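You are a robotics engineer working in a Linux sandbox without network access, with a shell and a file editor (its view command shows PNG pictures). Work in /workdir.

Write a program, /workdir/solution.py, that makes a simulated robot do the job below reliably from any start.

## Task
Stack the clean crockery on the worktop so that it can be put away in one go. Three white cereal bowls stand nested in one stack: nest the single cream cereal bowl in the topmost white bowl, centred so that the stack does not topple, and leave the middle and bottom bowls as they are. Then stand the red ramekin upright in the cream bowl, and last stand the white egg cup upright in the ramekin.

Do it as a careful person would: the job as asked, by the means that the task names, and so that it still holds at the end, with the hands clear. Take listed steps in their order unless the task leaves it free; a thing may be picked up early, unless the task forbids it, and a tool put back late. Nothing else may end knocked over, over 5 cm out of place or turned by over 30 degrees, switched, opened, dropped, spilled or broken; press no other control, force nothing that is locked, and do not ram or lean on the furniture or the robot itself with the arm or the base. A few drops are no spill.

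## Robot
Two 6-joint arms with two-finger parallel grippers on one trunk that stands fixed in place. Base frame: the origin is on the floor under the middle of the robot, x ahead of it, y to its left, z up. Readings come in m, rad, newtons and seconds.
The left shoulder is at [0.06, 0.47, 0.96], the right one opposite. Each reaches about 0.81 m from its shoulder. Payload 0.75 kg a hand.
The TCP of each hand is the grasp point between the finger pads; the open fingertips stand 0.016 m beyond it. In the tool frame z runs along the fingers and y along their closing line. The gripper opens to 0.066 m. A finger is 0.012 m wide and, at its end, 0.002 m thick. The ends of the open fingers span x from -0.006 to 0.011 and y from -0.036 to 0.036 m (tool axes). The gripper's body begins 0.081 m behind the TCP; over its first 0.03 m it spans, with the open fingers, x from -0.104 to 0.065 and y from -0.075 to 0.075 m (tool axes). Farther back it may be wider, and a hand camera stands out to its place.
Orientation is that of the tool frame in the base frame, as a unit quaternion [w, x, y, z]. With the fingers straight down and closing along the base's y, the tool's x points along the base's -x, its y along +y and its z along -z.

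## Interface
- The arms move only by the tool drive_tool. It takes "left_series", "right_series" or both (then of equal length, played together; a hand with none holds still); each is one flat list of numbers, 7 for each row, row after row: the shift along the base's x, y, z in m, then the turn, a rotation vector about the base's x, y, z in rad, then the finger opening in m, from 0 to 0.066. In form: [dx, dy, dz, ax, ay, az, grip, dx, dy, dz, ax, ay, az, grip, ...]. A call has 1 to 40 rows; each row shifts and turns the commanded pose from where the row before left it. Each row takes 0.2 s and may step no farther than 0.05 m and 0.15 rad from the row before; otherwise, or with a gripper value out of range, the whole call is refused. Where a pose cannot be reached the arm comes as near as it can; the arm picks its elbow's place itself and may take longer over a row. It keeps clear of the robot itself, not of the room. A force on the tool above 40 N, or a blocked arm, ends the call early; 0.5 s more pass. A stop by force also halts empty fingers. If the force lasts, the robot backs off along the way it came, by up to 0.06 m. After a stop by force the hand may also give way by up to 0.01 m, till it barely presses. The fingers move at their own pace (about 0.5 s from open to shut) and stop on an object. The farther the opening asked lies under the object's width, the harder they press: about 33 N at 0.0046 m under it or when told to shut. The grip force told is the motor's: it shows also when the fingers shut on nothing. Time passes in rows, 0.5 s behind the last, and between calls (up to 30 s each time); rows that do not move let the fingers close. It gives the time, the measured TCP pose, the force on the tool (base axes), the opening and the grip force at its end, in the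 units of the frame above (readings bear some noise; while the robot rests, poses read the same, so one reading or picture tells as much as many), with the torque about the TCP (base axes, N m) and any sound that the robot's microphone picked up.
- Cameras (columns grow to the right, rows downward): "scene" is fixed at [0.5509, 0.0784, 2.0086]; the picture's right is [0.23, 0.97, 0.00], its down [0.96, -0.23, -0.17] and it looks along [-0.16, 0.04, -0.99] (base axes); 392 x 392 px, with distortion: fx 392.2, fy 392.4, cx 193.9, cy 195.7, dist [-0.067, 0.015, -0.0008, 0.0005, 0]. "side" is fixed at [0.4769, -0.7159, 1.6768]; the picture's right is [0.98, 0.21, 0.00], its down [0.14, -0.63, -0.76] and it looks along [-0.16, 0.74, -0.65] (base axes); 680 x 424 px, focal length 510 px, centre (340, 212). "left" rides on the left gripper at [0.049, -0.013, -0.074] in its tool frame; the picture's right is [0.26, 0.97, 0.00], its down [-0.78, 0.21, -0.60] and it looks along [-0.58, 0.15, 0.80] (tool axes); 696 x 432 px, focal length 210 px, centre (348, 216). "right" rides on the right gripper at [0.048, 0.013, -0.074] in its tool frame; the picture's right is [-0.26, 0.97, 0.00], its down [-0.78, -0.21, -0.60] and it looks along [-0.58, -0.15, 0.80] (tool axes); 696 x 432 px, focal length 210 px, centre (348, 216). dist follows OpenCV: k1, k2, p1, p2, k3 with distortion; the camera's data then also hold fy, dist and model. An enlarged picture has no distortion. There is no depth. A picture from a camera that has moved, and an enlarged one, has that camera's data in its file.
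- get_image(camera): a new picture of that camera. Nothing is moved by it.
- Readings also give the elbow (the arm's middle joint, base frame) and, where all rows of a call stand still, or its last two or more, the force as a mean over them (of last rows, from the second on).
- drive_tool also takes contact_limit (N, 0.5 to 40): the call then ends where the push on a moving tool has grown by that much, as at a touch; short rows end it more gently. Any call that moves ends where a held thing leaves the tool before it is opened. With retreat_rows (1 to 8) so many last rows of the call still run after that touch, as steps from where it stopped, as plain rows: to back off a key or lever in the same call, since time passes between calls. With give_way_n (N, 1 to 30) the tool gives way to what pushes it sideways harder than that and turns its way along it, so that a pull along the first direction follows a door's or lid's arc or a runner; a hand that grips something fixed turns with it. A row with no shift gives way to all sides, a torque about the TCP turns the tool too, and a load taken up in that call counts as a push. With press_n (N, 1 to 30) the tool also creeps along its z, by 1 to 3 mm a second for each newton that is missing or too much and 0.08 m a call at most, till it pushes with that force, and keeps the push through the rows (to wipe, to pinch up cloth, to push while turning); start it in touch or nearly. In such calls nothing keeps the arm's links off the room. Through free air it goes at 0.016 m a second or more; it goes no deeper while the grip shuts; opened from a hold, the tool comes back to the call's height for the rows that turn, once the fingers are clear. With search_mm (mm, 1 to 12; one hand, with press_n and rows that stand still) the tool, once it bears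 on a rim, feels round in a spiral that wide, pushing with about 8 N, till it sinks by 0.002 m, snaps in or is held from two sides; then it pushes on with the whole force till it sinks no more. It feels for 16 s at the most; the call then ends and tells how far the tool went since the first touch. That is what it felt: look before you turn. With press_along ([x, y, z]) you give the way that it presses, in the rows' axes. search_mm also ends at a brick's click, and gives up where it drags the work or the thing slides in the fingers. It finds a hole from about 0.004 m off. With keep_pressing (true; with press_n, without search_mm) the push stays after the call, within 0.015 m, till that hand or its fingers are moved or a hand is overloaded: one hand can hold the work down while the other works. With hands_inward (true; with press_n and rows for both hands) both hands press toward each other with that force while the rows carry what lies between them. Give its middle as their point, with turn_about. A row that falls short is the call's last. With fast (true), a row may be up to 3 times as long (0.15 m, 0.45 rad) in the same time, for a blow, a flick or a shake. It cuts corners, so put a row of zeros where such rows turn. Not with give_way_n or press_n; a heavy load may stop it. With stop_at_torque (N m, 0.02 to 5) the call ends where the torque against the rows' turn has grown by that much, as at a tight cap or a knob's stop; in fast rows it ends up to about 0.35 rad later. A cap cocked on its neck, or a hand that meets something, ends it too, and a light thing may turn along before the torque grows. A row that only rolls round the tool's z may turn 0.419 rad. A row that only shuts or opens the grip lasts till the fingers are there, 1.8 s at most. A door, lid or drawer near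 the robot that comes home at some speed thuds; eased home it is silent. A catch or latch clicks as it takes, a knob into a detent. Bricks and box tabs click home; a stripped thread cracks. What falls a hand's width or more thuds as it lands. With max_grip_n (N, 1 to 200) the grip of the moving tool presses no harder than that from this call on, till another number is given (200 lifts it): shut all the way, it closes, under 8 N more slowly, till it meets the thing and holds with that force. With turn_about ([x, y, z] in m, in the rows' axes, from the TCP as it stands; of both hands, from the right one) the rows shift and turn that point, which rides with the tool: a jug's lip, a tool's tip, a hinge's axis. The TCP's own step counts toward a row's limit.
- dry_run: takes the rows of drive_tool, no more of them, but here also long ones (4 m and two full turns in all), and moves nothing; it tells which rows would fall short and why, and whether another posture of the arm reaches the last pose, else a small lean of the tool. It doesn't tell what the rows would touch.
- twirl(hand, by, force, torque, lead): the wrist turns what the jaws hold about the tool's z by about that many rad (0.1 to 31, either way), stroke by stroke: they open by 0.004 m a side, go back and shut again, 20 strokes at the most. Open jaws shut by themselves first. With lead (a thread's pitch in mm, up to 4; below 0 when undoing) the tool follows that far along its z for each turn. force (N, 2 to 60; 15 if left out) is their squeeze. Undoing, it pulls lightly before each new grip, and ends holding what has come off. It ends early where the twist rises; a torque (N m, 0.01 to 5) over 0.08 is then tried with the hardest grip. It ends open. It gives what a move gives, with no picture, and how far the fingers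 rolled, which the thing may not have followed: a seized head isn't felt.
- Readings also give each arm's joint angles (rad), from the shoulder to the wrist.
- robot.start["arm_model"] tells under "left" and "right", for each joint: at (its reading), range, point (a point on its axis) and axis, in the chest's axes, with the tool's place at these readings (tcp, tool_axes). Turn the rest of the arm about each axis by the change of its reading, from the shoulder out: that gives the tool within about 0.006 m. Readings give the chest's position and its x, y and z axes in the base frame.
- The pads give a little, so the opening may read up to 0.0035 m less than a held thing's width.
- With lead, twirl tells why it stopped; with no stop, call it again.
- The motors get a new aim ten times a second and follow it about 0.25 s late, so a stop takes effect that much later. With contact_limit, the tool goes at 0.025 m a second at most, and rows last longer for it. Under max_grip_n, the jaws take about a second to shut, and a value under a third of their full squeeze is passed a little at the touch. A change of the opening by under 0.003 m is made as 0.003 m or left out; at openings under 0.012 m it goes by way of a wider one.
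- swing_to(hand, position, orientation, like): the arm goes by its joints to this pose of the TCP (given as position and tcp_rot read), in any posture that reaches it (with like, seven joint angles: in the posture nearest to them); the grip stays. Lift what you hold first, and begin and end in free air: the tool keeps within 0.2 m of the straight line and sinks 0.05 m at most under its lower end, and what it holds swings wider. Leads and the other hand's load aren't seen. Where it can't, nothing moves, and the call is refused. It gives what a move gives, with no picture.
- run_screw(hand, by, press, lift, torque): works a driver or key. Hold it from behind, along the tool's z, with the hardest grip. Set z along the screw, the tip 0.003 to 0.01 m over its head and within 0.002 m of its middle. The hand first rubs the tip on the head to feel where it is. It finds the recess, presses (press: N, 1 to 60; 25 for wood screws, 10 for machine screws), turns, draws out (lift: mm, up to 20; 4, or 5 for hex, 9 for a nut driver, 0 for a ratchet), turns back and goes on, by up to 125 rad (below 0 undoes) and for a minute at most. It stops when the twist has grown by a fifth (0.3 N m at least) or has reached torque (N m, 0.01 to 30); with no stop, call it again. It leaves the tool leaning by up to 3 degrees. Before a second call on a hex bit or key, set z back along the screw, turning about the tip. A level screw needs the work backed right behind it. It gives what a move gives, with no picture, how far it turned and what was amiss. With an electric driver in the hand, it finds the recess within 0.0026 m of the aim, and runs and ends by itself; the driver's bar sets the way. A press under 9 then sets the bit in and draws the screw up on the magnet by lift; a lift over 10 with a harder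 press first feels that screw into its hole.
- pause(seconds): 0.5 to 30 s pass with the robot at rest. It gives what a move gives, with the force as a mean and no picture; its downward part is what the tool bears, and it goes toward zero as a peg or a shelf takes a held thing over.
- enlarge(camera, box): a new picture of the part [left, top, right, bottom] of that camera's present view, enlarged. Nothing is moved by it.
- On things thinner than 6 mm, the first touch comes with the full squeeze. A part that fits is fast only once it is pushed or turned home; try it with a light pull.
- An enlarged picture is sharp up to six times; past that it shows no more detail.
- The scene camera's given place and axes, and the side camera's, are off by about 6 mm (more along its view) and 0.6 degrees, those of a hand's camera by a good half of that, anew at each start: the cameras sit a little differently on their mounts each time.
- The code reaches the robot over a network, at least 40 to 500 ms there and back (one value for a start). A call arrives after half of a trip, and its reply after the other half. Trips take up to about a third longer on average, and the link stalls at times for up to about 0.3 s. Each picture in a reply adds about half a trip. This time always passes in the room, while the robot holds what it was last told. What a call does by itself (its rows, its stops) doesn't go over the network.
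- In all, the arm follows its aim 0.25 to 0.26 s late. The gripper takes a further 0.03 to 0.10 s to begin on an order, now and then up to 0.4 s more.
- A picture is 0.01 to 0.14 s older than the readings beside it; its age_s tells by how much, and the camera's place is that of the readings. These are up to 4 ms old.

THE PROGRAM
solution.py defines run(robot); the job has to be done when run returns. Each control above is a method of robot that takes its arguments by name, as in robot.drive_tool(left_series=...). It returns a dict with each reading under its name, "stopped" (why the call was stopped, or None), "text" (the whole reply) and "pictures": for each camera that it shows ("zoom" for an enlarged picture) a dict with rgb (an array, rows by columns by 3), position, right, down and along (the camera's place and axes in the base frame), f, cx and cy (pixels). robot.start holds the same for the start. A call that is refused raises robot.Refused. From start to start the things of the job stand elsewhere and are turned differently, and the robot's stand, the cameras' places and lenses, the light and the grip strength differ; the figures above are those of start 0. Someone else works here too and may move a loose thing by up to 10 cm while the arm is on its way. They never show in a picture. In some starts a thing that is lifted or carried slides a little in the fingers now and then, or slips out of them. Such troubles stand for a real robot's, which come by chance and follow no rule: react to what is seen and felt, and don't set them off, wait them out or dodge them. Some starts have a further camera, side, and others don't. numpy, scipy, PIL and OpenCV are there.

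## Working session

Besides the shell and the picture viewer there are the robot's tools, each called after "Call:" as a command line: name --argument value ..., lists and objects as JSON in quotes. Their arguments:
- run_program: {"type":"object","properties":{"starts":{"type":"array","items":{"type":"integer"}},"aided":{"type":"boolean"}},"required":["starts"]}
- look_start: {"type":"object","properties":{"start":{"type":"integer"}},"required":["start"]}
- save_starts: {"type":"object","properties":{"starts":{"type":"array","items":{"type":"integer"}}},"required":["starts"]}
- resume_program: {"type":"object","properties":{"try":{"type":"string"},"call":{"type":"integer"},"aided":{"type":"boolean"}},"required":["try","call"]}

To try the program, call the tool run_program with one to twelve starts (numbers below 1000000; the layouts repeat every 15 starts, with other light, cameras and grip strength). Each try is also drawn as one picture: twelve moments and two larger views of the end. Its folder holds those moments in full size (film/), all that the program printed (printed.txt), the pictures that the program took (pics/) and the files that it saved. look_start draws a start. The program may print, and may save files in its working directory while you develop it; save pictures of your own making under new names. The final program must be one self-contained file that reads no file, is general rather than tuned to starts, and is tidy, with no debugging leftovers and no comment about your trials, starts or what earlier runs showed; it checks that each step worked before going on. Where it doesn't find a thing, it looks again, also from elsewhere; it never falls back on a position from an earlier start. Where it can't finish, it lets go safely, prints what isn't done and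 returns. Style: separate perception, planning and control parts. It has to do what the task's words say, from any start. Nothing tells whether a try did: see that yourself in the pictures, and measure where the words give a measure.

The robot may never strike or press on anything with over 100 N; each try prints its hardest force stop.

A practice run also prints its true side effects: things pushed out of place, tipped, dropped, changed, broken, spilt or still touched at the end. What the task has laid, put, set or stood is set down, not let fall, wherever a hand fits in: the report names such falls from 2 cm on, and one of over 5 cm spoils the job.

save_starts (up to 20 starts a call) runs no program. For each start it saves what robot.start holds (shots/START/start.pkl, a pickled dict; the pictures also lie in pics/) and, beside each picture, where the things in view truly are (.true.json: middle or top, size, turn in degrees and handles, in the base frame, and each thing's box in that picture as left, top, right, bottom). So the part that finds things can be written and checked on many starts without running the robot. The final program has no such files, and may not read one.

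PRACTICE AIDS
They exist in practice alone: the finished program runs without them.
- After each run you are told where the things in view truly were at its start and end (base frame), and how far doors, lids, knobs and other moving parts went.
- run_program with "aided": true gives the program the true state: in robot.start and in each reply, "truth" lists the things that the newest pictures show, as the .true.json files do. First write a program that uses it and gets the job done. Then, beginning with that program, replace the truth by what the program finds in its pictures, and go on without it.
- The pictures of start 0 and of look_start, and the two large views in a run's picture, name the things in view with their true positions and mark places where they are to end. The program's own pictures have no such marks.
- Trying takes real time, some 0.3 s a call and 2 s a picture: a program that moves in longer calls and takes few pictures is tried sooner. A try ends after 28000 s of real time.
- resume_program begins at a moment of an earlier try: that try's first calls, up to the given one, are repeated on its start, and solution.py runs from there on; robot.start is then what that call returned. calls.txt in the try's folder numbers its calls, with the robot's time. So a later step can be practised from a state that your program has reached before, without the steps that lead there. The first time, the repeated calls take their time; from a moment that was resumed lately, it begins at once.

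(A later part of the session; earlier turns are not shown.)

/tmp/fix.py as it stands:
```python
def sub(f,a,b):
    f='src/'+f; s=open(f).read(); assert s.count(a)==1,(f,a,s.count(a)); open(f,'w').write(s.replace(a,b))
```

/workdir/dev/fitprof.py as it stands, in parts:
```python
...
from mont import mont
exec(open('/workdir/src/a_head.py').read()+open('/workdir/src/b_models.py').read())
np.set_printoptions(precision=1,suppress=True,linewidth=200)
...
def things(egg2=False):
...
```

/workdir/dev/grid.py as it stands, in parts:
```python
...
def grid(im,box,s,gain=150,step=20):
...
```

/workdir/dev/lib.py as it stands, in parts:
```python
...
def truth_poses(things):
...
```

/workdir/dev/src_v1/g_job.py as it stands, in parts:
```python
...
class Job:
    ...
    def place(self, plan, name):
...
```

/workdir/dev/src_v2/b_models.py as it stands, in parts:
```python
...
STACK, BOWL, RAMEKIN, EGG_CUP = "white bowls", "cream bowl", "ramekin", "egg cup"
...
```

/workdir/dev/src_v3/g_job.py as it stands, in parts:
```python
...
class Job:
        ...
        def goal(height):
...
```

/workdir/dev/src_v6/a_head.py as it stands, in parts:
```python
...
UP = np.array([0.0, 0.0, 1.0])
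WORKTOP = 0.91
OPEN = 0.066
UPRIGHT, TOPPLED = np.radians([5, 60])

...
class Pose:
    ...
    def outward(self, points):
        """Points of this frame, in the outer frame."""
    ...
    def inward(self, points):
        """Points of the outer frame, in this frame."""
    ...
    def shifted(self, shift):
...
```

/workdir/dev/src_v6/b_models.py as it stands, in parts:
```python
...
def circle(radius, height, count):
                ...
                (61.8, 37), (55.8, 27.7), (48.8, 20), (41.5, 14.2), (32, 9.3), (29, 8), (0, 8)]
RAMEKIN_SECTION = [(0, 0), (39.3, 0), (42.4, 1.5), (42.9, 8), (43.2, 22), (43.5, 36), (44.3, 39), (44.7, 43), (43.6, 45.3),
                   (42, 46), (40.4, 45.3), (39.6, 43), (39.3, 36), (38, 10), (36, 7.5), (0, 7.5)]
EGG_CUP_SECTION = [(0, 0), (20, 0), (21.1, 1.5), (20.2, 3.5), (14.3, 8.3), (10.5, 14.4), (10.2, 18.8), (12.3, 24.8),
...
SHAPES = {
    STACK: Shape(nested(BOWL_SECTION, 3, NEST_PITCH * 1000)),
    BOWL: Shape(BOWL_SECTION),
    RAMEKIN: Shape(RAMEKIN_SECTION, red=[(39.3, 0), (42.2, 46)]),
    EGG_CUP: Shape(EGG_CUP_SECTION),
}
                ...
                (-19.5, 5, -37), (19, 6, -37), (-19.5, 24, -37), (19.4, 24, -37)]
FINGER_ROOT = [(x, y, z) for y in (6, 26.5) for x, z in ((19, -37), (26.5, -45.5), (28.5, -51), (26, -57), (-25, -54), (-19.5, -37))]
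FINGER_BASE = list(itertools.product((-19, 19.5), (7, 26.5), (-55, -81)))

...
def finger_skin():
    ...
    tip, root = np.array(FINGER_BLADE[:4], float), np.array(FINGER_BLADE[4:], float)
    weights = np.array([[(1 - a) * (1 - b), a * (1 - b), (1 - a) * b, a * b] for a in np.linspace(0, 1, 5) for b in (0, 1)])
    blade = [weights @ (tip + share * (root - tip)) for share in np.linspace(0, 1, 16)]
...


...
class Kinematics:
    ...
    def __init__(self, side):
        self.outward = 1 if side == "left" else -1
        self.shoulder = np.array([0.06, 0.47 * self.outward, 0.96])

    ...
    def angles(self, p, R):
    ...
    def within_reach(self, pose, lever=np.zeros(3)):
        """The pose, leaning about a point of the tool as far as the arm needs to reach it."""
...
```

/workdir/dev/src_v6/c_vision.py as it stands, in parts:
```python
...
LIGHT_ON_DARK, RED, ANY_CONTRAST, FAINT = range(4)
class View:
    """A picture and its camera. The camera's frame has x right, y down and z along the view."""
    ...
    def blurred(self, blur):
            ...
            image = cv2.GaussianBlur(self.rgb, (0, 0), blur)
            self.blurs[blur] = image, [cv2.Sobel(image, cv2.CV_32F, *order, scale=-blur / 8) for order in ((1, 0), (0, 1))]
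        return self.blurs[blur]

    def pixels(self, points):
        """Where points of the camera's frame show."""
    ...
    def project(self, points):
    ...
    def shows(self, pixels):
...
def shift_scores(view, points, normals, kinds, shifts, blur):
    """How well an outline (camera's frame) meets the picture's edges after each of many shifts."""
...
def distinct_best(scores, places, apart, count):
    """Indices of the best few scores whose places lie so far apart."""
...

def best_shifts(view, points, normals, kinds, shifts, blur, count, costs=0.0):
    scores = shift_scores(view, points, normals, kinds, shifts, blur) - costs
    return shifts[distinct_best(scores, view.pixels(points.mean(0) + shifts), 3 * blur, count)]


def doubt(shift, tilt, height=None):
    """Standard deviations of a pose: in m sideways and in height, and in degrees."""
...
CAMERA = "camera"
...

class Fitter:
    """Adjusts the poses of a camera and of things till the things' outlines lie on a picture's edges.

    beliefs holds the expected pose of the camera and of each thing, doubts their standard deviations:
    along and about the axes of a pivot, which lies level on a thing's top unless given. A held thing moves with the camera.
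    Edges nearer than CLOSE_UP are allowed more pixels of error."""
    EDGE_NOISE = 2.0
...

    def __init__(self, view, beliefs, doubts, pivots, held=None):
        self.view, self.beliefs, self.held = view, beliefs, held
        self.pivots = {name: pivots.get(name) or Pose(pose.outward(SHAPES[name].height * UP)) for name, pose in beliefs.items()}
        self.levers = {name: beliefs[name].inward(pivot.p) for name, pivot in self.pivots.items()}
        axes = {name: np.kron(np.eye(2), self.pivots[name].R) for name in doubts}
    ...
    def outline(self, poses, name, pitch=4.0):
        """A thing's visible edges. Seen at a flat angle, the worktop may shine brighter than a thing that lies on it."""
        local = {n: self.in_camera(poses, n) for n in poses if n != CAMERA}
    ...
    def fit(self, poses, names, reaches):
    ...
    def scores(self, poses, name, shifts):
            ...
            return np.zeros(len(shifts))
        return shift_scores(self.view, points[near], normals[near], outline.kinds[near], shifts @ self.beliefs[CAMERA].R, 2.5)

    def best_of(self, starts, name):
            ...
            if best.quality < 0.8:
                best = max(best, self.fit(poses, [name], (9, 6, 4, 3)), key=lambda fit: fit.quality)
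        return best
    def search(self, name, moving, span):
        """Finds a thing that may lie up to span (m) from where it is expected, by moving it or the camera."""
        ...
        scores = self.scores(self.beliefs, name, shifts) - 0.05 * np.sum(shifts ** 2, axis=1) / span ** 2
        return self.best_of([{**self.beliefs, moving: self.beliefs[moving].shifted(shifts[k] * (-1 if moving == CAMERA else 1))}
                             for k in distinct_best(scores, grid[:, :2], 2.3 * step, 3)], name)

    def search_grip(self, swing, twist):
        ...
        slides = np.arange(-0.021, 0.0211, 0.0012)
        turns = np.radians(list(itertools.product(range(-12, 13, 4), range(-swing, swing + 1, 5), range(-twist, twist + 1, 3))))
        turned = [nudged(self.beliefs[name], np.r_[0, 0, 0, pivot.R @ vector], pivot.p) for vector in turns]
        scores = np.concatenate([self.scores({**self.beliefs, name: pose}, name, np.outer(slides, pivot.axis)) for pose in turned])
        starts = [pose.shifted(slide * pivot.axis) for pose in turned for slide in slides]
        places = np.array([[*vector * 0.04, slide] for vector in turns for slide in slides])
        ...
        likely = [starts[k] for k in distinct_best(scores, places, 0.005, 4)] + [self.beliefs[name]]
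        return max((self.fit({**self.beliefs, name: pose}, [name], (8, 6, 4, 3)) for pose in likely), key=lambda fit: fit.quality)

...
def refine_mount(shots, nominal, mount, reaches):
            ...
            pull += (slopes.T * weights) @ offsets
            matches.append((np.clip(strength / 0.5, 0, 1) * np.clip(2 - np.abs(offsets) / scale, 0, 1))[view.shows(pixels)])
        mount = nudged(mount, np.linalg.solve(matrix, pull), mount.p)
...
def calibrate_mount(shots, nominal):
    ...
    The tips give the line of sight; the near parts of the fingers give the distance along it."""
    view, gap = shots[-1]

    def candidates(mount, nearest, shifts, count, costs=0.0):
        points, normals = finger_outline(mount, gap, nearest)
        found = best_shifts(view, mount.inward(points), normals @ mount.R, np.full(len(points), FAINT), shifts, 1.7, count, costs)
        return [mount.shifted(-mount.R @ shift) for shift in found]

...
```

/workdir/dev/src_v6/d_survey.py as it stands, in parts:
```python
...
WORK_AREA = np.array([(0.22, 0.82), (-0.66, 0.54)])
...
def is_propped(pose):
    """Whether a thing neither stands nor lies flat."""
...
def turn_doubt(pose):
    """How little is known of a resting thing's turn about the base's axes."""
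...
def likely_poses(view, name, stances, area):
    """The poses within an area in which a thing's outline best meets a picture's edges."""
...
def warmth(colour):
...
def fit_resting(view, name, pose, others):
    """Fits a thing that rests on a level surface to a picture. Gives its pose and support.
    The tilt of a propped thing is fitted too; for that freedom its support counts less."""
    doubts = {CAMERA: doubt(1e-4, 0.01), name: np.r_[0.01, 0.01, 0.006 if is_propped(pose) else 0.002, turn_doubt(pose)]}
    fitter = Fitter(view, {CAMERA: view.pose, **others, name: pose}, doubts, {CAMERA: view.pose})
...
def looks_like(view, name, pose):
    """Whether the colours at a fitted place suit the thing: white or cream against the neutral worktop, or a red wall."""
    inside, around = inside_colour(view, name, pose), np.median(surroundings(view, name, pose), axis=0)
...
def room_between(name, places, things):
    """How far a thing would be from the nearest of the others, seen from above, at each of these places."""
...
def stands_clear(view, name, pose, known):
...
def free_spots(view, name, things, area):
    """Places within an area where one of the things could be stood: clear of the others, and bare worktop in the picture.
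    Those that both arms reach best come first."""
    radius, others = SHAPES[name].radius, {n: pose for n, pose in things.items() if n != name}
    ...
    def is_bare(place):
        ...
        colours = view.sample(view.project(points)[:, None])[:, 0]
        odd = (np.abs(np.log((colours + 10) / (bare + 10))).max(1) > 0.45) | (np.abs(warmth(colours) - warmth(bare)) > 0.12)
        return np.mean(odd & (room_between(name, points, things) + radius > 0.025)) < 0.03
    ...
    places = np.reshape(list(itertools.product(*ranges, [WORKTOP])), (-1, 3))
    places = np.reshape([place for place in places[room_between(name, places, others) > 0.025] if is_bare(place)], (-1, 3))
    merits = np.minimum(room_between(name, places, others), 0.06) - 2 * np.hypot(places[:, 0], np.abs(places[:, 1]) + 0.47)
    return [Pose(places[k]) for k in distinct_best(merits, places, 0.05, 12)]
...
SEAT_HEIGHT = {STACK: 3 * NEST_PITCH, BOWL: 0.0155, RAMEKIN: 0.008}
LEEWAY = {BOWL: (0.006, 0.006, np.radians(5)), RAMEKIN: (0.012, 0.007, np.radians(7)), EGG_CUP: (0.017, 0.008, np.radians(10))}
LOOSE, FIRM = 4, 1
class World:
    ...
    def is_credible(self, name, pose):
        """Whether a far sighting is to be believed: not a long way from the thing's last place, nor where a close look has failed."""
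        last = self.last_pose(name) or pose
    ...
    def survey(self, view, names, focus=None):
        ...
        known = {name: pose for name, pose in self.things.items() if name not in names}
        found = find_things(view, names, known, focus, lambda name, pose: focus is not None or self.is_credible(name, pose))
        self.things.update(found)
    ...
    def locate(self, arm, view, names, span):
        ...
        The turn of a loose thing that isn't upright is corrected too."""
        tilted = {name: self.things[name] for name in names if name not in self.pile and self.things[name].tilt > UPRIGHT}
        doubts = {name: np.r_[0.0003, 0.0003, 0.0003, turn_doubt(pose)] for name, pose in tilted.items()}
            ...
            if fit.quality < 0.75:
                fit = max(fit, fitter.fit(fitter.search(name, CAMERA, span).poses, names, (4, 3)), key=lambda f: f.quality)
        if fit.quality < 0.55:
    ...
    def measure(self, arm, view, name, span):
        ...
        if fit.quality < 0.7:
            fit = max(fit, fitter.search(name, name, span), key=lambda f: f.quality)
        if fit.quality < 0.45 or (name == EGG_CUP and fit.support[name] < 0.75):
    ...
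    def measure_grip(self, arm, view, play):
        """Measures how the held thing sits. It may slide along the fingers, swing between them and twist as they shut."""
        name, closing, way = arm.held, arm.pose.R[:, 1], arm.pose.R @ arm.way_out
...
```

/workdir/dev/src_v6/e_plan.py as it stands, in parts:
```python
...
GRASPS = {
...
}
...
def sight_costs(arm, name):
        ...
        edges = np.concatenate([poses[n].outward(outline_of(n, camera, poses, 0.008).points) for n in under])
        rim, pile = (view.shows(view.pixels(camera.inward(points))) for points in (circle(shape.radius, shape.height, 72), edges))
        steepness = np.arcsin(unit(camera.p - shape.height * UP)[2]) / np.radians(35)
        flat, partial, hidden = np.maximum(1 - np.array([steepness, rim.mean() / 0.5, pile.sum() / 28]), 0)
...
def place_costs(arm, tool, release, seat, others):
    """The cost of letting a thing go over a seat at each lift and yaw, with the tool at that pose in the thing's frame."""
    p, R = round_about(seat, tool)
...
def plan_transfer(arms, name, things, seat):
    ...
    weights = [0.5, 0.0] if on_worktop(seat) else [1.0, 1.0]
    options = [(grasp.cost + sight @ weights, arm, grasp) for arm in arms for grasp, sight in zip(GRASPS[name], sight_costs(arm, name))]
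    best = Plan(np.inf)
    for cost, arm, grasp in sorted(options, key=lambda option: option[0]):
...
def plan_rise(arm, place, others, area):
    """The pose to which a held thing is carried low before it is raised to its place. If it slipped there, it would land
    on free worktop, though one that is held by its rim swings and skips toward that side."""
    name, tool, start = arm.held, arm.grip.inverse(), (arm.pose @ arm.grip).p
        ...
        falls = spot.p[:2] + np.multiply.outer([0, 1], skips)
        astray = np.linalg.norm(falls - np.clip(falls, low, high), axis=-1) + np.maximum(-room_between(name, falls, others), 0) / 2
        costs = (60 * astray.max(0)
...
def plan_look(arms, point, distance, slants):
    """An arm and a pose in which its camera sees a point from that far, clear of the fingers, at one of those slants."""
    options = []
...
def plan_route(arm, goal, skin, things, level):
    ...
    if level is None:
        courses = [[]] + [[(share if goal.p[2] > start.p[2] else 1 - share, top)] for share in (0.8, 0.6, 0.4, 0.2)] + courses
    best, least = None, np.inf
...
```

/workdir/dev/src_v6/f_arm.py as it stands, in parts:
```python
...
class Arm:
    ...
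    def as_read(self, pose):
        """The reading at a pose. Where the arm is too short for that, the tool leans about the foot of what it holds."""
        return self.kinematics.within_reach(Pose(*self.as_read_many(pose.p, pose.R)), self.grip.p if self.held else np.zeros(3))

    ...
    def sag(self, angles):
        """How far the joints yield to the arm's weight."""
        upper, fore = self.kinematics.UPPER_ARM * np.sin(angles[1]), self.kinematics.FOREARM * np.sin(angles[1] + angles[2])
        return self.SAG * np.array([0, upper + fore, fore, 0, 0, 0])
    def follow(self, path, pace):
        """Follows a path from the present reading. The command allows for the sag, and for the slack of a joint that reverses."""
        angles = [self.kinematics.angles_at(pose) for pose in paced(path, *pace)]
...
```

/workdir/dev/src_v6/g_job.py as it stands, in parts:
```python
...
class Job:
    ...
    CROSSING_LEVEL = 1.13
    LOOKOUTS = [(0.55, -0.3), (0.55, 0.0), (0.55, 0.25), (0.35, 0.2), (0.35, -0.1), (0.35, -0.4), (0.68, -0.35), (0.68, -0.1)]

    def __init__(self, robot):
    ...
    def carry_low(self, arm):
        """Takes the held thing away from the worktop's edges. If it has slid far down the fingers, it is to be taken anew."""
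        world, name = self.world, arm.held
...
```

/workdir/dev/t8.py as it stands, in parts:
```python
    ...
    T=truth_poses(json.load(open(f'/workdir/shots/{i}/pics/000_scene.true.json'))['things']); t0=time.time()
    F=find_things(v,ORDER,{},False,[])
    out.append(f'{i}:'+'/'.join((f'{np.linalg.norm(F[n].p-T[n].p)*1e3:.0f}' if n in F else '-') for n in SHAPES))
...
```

```bash
cd /workdir; cat > /tmp/t.py <<'E'
exec(open('/tmp/fix.py').read())
b,c,d,e,f,g='b_models.py','c_vision.py','d_survey.py','e_plan.py','f_arm.py','g_job.py'
sub(b,"""(44.3, 39), (44.7, 43), (43.6, 45.3),
                   (42, 46),""","""(44.3, 39), (44.7, 43),
                   (43.6, 45.3), (42, 46),""")
sub(b,"""FINGER_ROOT = [(x, y, z) for y in (6, 26.5) for x, z in""","""FINGER_ROOT = [(x, y, z) for y in (6, 26.5)
               for x, z in""")
sub(b,"""    weights = np.array([[(1 - a) * (1 - b), a * (1 - b), (1 - a) * b, a * b] for a in np.linspace(0, 1, 5) for b in (0, 1)])""",
"""    weights = np.array([np.kron(face, [1 - share, share]) for share in np.linspace(0, 1, 5) for face in np.eye(2)])""")
sub(c,"""            self.blurs[blur] = image, [cv2.Sobel(image, cv2.CV_32F, *order, scale=-blur / 8) for order in ((1, 0), (0, 1))]""",
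"""            falls = [cv2.Sobel(image, cv2.CV_32F, *order, scale=-blur / 8) for order in ((1, 0), (0, 1))]
            self.blurs[blur] = image, falls""")
sub(c,"""    along and about the axes of a pivot, which lies level on a thing's top unless given. A held thing moves with the camera.
    Edges nearer than""","""    along and about the axes of a pivot, which lies level on a thing's top unless given.
    A held thing moves with the camera. Edges nearer than""")
sub(c,"""        self.pivots = {name: pivots.get(name) or Pose(pose.outward(SHAPES[name].height * UP)) for name, pose in beliefs.items()}""",
"""        self.pivots = {name: pivots.get(name) or Pose(pose.outward(SHAPES[name].height * UP))
                       for name, pose in beliefs.items()}""")
sub(c,'''"""A thing's visible edges. Seen at a flat angle, the worktop may shine brighter than a thing that lies on it."""''',
'''"""A thing's visible edges. Seen at a flat angle, the worktop may outshine a thing that lies on it."""''')
sub(c,"""        return shift_scores(self.view, points[near], normals[near], outline.kinds[near], shifts @ self.beliefs[CAMERA].R, 2.5)""",
"""        local_shifts = shifts @ self.beliefs[CAMERA].R
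        return shift_scores(self.view, points[near], normals[near], outline.kinds[near], local_shifts, 2.5)""")
sub(c,"""        return self.best_of([{**self.beliefs, moving: self.beliefs[moving].shifted(shifts[k] * (-1 if moving == CAMERA else 1))}
                             for k in distinct_best(scores, grid[:, :2], 2.3 * step, 3)], name)""",
"""        moves = shifts[distinct_best(scores, grid[:, :2], 2.3 * step, 3)] * (-1 if moving == CAMERA else 1)
        return self.best_of([{**self.beliefs, moving: self.beliefs[moving].shifted(move)} for move in moves], name)""")
sub(c,"""        turns = np.radians(list(itertools.product(range(-12, 13, 4), range(-swing, swing + 1, 5), range(-twist, twist + 1, 3))))""",
"""        angles = range(-12, 13, 4), range(-swing, swing + 1, 5), range(-twist, twist + 1, 3)
        turns = np.radians(list(itertools.product(*angles)))""")
sub(c,"""        scores = np.concatenate([self.scores({**self.beliefs, name: pose}, name, np.outer(slides, pivot.axis)) for pose in turned])
        starts = [pose.shifted(slide * pivot.axis) for pose in turned for slide in slides]""",
"""        shifts = np.outer(slides, pivot.axis)
        scores = np.concatenate([self.scores({**self.beliefs, name: pose}, name, shifts) for pose in turned])
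        starts = [pose.shifted(shift) for pose in turned for shift in shifts]""")
sub(c,"""        return max((self.fit({**self.beliefs, name: pose}, [name], (8, 6, 4, 3)) for pose in likely), key=lambda fit: fit.quality)""",
"""        return best_fit(*(self.fit({**self.beliefs, name: pose}, [name], (8, 6, 4, 3)) for pose in likely))""")
sub(c,"""best = max(best, self.fit(poses, [name], (9, 6, 4, 3)), key=lambda fit: fit.quality)""","""best = best_fit(best, self.fit(poses, [name], (9, 6, 4, 3)))""")
sub(c,"""

class Fitter:""","""

def best_fit(*fits):
    return max(fits, key=lambda fit: fit.quality)


class Fitter:""")
sub(c,"""            matches.append((np.clip(strength / 0.5, 0, 1) * np.clip(2 - np.abs(offsets) / scale, 0, 1))[view.shows(pixels)])""",
"""            match = np.clip(strength / 0.5, 0, 1) * np.clip(2 - np.abs(offsets) / scale, 0, 1)
            matches.append(match[view.shows(pixels)])""")
sub(c,"""        found = best_shifts(view, mount.inward(points), normals @ mount.R, np.full(len(points), FAINT), shifts, 1.7, count, costs)
        return [mount.shifted(-mount.R @ shift) for shift in found]""",
"""        points, normals = mount.inward(points), normals @ mount.R
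        scores = shift_scores(view, points, normals, np.full(len(points), FAINT), shifts, blur) - costs
        best = distinct_best(scores, view.pixels(points.mean(0) + shifts), 3 * blur, count)
        return [mount.shifted(-mount.R @ shift) for shift in shifts[best]]""")
sub(c,"""    view, gap = shots[-1]
""","""    view, gap = shots[-1]
    blur = 1.7
""")
sub(c,"""def best_shifts(view, points, normals, kinds, shifts, blur, count, costs=0.0):
    scores = shift_scores(view, points, normals, kinds, shifts, blur) - costs
    return shifts[distinct_best(scores, view.pixels(points.mean(0) + shifts), 3 * blur, count)]


""","")
sub(d,"""    doubts = {CAMERA: doubt(1e-4, 0.01), name: np.r_[0.01, 0.01, 0.006 if is_propped(pose) else 0.002, turn_doubt(pose)]}""",
"""    height = 0.006 if is_propped(pose) else 0.002
    doubts = {CAMERA: doubt(1e-4, 0.01), name: np.r_[0.01, 0.01, height, turn_doubt(pose)]}""")
sub(d,'''"""Whether the colours at a fitted place suit the thing: white or cream against the neutral worktop, or a red wall."""''',
'''"""Whether the colours at a fitted place suit the thing: white or cream against the worktop, or a red wall."""''')
sub(d,"""could be stood: clear of the others, and bare worktop in the picture.
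    Those that""","""could be stood: clear of the others, and bare worktop
    in the picture. Those that""")
sub(d,"""        odd = (np.abs(np.log((colours + 10) / (bare + 10))).max(1) > 0.45) | (np.abs(warmth(colours) - warmth(bare)) > 0.12)""",
"""        contrast = np.abs(np.log((colours + 10) / (bare + 10))).max(1)
        odd = (contrast > 0.45) | (np.abs(warmth(colours) - warmth(bare)) > 0.12)""")
sub(d,"""    places = np.reshape([place for place in places[room_between(name, places, others) > 0.025] if is_bare(place)], (-1, 3))
    merits = np.minimum(room_between(name, places, others), 0.06) - 2 * np.hypot(places[:, 0], np.abs(places[:, 1]) + 0.47)""",
"""    places = np.reshape(list(filter(is_bare, places[room_between(name, places, others) > 0.025])), (-1, 3))
    far_shoulder = np.hypot(places[:, 0], np.abs(places[:, 1]) + SHOULDER[1])
    merits = np.minimum(room_between(name, places, others), 0.06) - 2 * far_shoulder""")
sub('a_head.py',"OPEN = 0.066\n","SHOULDER = np.array([0.06, 0.47, 0.96])\nOPEN = 0.066\n")
sub(b,"self.shoulder = np.array([0.06, 0.47 * self.outward, 0.96])","self.shoulder = SHOULDER * [1, self.outward, 1]")
sub(d,"""LEEWAY = {BOWL: (0.006, 0.006, np.radians(5)), RAMEKIN: (0.012, 0.007, np.radians(7)), EGG_CUP: (0.017, 0.008, np.radians(10))}""",
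"""LEEWAY = {BOWL: (0.006, 0.006, np.radians(5)),  # aside, in height, in tilt
          RAMEKIN: (0.012, 0.007, np.radians(7)),
          EGG_CUP: (0.017, 0.008, np.radians(10))}""")
sub(d,'''"""Whether a far sighting is to be believed: not a long way from the thing's last place, nor where a close look has failed."""''',
'''"""Whether to believe a far sighting: not if far from the thing's last place, or refuted by a close look."""''')
sub(d,"""        found = find_things(view, names, known, focus, lambda name, pose: focus is not None or self.is_credible(name, pose))""",
"""        found = find_things(view, names, known, focus, self.is_credible if focus is None else lambda name, pose: True)""")
sub(d,"""        tilted = {name: self.things[name] for name in names if name not in self.pile and self.things[name].tilt > UPRIGHT}""",
"""        tilted = {n: self.things[n] for n in names if n not in self.pile and self.things[n].tilt > UPRIGHT}""")
sub(d,"""fit = max(fit, fitter.fit(fitter.search(name, CAMERA, span).poses, names, (4, 3)), key=lambda f: f.quality)""",
"""fit = best_fit(fit, fitter.fit(fitter.search(name, CAMERA, span).poses, names, (4, 3)))""")
sub(d,"""fit = max(fit, fitter.search(name, name, span), key=lambda f: f.quality)""","""fit = best_fit(fit, fitter.search(name, name, span))""")
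sub(d,'''It may slide along the fingers, swing between them and twist as they shut."""''','''It may slide along the fingers, swing between them and twist."""''')
sub(e,"""        rim, pile = (view.shows(view.pixels(camera.inward(points))) for points in (circle(shape.radius, shape.height, 72), edges))""",
"""        rim, pile = (view.shows(view.pixels(camera.inward(points)))
                     for points in (circle(shape.radius, shape.height, 72), edges))""")
sub(e,'''"""The cost of letting a thing go over a seat at each lift and yaw, with the tool at that pose in the thing's frame."""''',
'''"""The cost of letting a thing go over a seat at each lift and yaw. The tool's pose is in the thing's frame."""''')
sub(e,"""    options = [(grasp.cost + sight @ weights, arm, grasp) for arm in arms for grasp, sight in zip(GRASPS[name], sight_costs(arm, name))]""",
"""    options = [(grasp.cost + sight @ weights, arm, grasp)
               for arm in arms for grasp, sight in zip(GRASPS[name], sight_costs(arm, name))]""")
sub(e,'''"""The pose to which a held thing is carried low before it is raised to its place. If it slipped there, it would land
    on free worktop, though one that is held by its rim swings and skips toward that side."""''',
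'''"""The pose to which a held thing is carried low before it is raised to its place: over free worktop, away from
    the edges, with more room on the side where it is held, toward which it would swing and skip if it fell."""''')
sub(e,"""        astray = np.linalg.norm(falls - np.clip(falls, low, high), axis=-1) + np.maximum(-room_between(name, falls, others), 0) / 2""",
"""        astray = (np.linalg.norm(falls - np.clip(falls, low, high), axis=-1)
                  + np.maximum(-room_between(name, falls, others), 0) / 2)""")
sub(e,'''"""An arm and a pose in which its camera sees a point from that far, clear of the fingers, at one of those slants."""''',
'''"""An arm and a pose in which its camera sees a point past the fingers, from that far, at one of those slants."""''')
sub(e,"""        courses = [[]] + [[(share if goal.p[2] > start.p[2] else 1 - share, top)] for share in (0.8, 0.6, 0.4, 0.2)] + courses""",
"""        ramps = [[(share if goal.p[2] > start.p[2] else 1 - share, top)] for share in (0.8, 0.6, 0.4, 0.2)]
        courses = [[]] + ramps + courses""")
sub(f,'''"""The reading at a pose. Where the arm is too short for that, the tool leans about the foot of what it holds."""
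        return self.kinematics.within_reach(Pose(*self.as_read_many(pose.p, pose.R)), self.grip.p if self.held else np.zeros(3))''',
'''"""The reading at a pose. Where the arm is too short, the tool leans about the foot of what it holds."""
        lever = self.grip.p if self.held else np.zeros(3)
        return self.kinematics.within_reach(Pose(*self.as_read_many(pose.p, pose.R)), lever)''')
sub(f,"""        upper, fore = self.kinematics.UPPER_ARM * np.sin(angles[1]), self.kinematics.FOREARM * np.sin(angles[1] + angles[2])""",
"""        upper = self.kinematics.UPPER_ARM * np.sin(angles[1])
        fore = self.kinematics.FOREARM * np.sin(angles[1] + angles[2])""")
sub(f,'''"""Follows a path from the present reading. The command allows for the sag, and for the slack of a joint that reverses."""''',
'''"""Follows a path from the present reading, allowing for the sag and for the slack of joints that reverse."""''')
sub(g,"""(0.35, -0.1), (0.35, -0.4), (0.68, -0.35), (0.68, -0.1)]""","""(0.35, -0.1), (0.35, -0.4),
                (0.68, -0.35), (0.68, -0.1)]""")
sub(g,'''"""Takes the held thing away from the worktop's edges. If it has slid far down the fingers, it is to be taken anew."""''',
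'''"""Takes the held thing away from the worktop's edges. One that has slid far down is to be taken anew."""''')
E
python3 /tmp/t.py; awk 'length>120{print substr(FILENAME,5,1)":"FNR":"$0}' src/*.py; grep -n best_shifts src/*.py dev/lib.py dev/suffix.py; ./mk.sh; python3 - <<'E'
import sys,importlib.util,numpy as np,glob
def load(n,files):
    import types; m=types.ModuleType(n); sys.modules[n]=m; exec(''.join(open(f).read() for f in sorted(files)),m.__dict__); return m
a=load('a',glob.glob('dev/src_v6/*.py')); b=load('b',glob.glob('src/*.py'))
print(np.abs(a.FINGER_SKIN-b.FINGER_SKIN).max(), a.RAMEKIN_SECTION==b.RAMEKIN_SECTION, a.FINGER_ROOT==b.FINGER_ROOT)
E
sed -i 's/find_things(v,ORDER,{},False,\[\])/find_things(v,ORDER,{},None,lambda n,p:True)/' dev/t8.py; cd dev; (python3 t8.py scene > t8.out 2>&1 &) ; python3 t8.py side > t8b.out 2>&1; sleep 20; cat t8.out t8b.out
```

```text
0.0 True True
0:9/11/10/12 1:7/9/6/6 2:13/16/18/12 3:12/12/10/12 4:5/3/10/7 5:18/20/22/19 6:12/13/15/13 7:11/10/8/9 8:19/15/21/18 9:8/7/6/8 10:9/9/9/11 11:9/12/7/11 12:11/11/14/13 13:6/5/9/5 14:13/9/9/10 15:3/5/2/3 16:23/21/23/22 17:18/17/17/22 18:19/19/22/24 19:5/4/8/8 20:3/4/7/4 21:11/10/16/17 22:5/7/4/4 23:10/13/8/9 24:4/5/4/4 25:7/7/7/8 26:8/10/12/8 27:12/9/15/11 28:13/11/9/13 29:19/17/25/26 30:4/7/5/4 31:6/8/12/11 32:12/11/12/12 33:5/10/7/3 34:14/14/-/12 35:8/8/7/7 36:12/9/11/14 37:15/16/10/19 38:13/11/15/13 39:6/5/6/4 3.2
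0:4/7/4/4 1:6/6/4/5 2:8/9/6/8 3:12/16/9/11 4:7/7/11/10 5:13/24/9/9 6:8/13/5/5 7:2/2/0/2 8:7/9/8/8 9:4/5/6/5 10:4/5/3/3 11:10/14/5/4 12:15/15/15/13 13:10/14/10/11 14:8/8/7/5 15:3/4/4/4 16:1/1/3/2 17:3/2/5/5 18:2/4/4/3 19:4/4/4/3 20:-/-/7/7 21:3/2/2/2 22:9/15/7/8 23:8/11/8/8 24:3/2/4/5 25:8/2/5/6 26:4/5/5/6 27:5/5/5/5 28:15/22/17/12 29:2/5/3/3 30:12/9/9/6 31:13/12/22/15 32:6/5/5/5 33:-/-/10/12 34:4/5/4/4 35:13/14/12/12 36:15/19/11/10 37:7/8/7/6 38:4/2/9/9 39:6/6/7/6 3.4
```

```bash
cd /workdir/dev; cat > t40.py <<'E'
from lib import *
for i in [34,4,19]:
    s=pickle.load(open(f'/workdir/shots/{i}/start.pkl','rb'))
    v=View(s['pictures']['scene'])
    T=truth_poses(json.load(open(f'/workdir/shots/{i}/pics/000_scene.true.json'))['things'])
    F=find_things(v,[STACK,BOWL],{},None,lambda n,p:True)
    for p in likely_poses(v,RAMEKIN,[Pose(WORKTOP*UP)],WORK_AREA):
        q,sup=fit_resting(v,RAMEKIN,p,F)
        print(i,np.round((q.p-T[RAMEKIN].p)*1e3),'%.2f'%sup,stands_clear(v,RAMEKIN,q,F),looks_like(v,RAMEKIN,q))
    if i==34:
        u=v.project(T[RAMEKIN].p).astype(int); cv2.imwrite('/workdir/pics/v.png',cv2.resize(v.rgb[max(u[1]-60,0):u[1]+60,max(u[0]-60,0):u[0]+60,::-1].astype(np.uint8),None,fx=5,fy=5))
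E
python3 t40.py
```

```text
34 [490. 250.   0.] 0.39 True True
34 [351. 806.   0.] 0.38 True False
34 [4. 3. 0.] 0.44 True True
34 [485. 382.   0.] 0.30 True False
4 [ 8. -5.  0.] 0.68 True True
4 [421. 560.   0.] 0.27 True True
4 [288. 765.   0.] 0.18 True True
4 [470. 240.   0.] 0.33 True False
19 [ 7. -3.  0.] 0.69 True True
19 [411. 305.   0.] 0.29 True False
19 [478. 239.   0.] 0.32 True False
19 [381. 389.   0.] 0.27 True False
```

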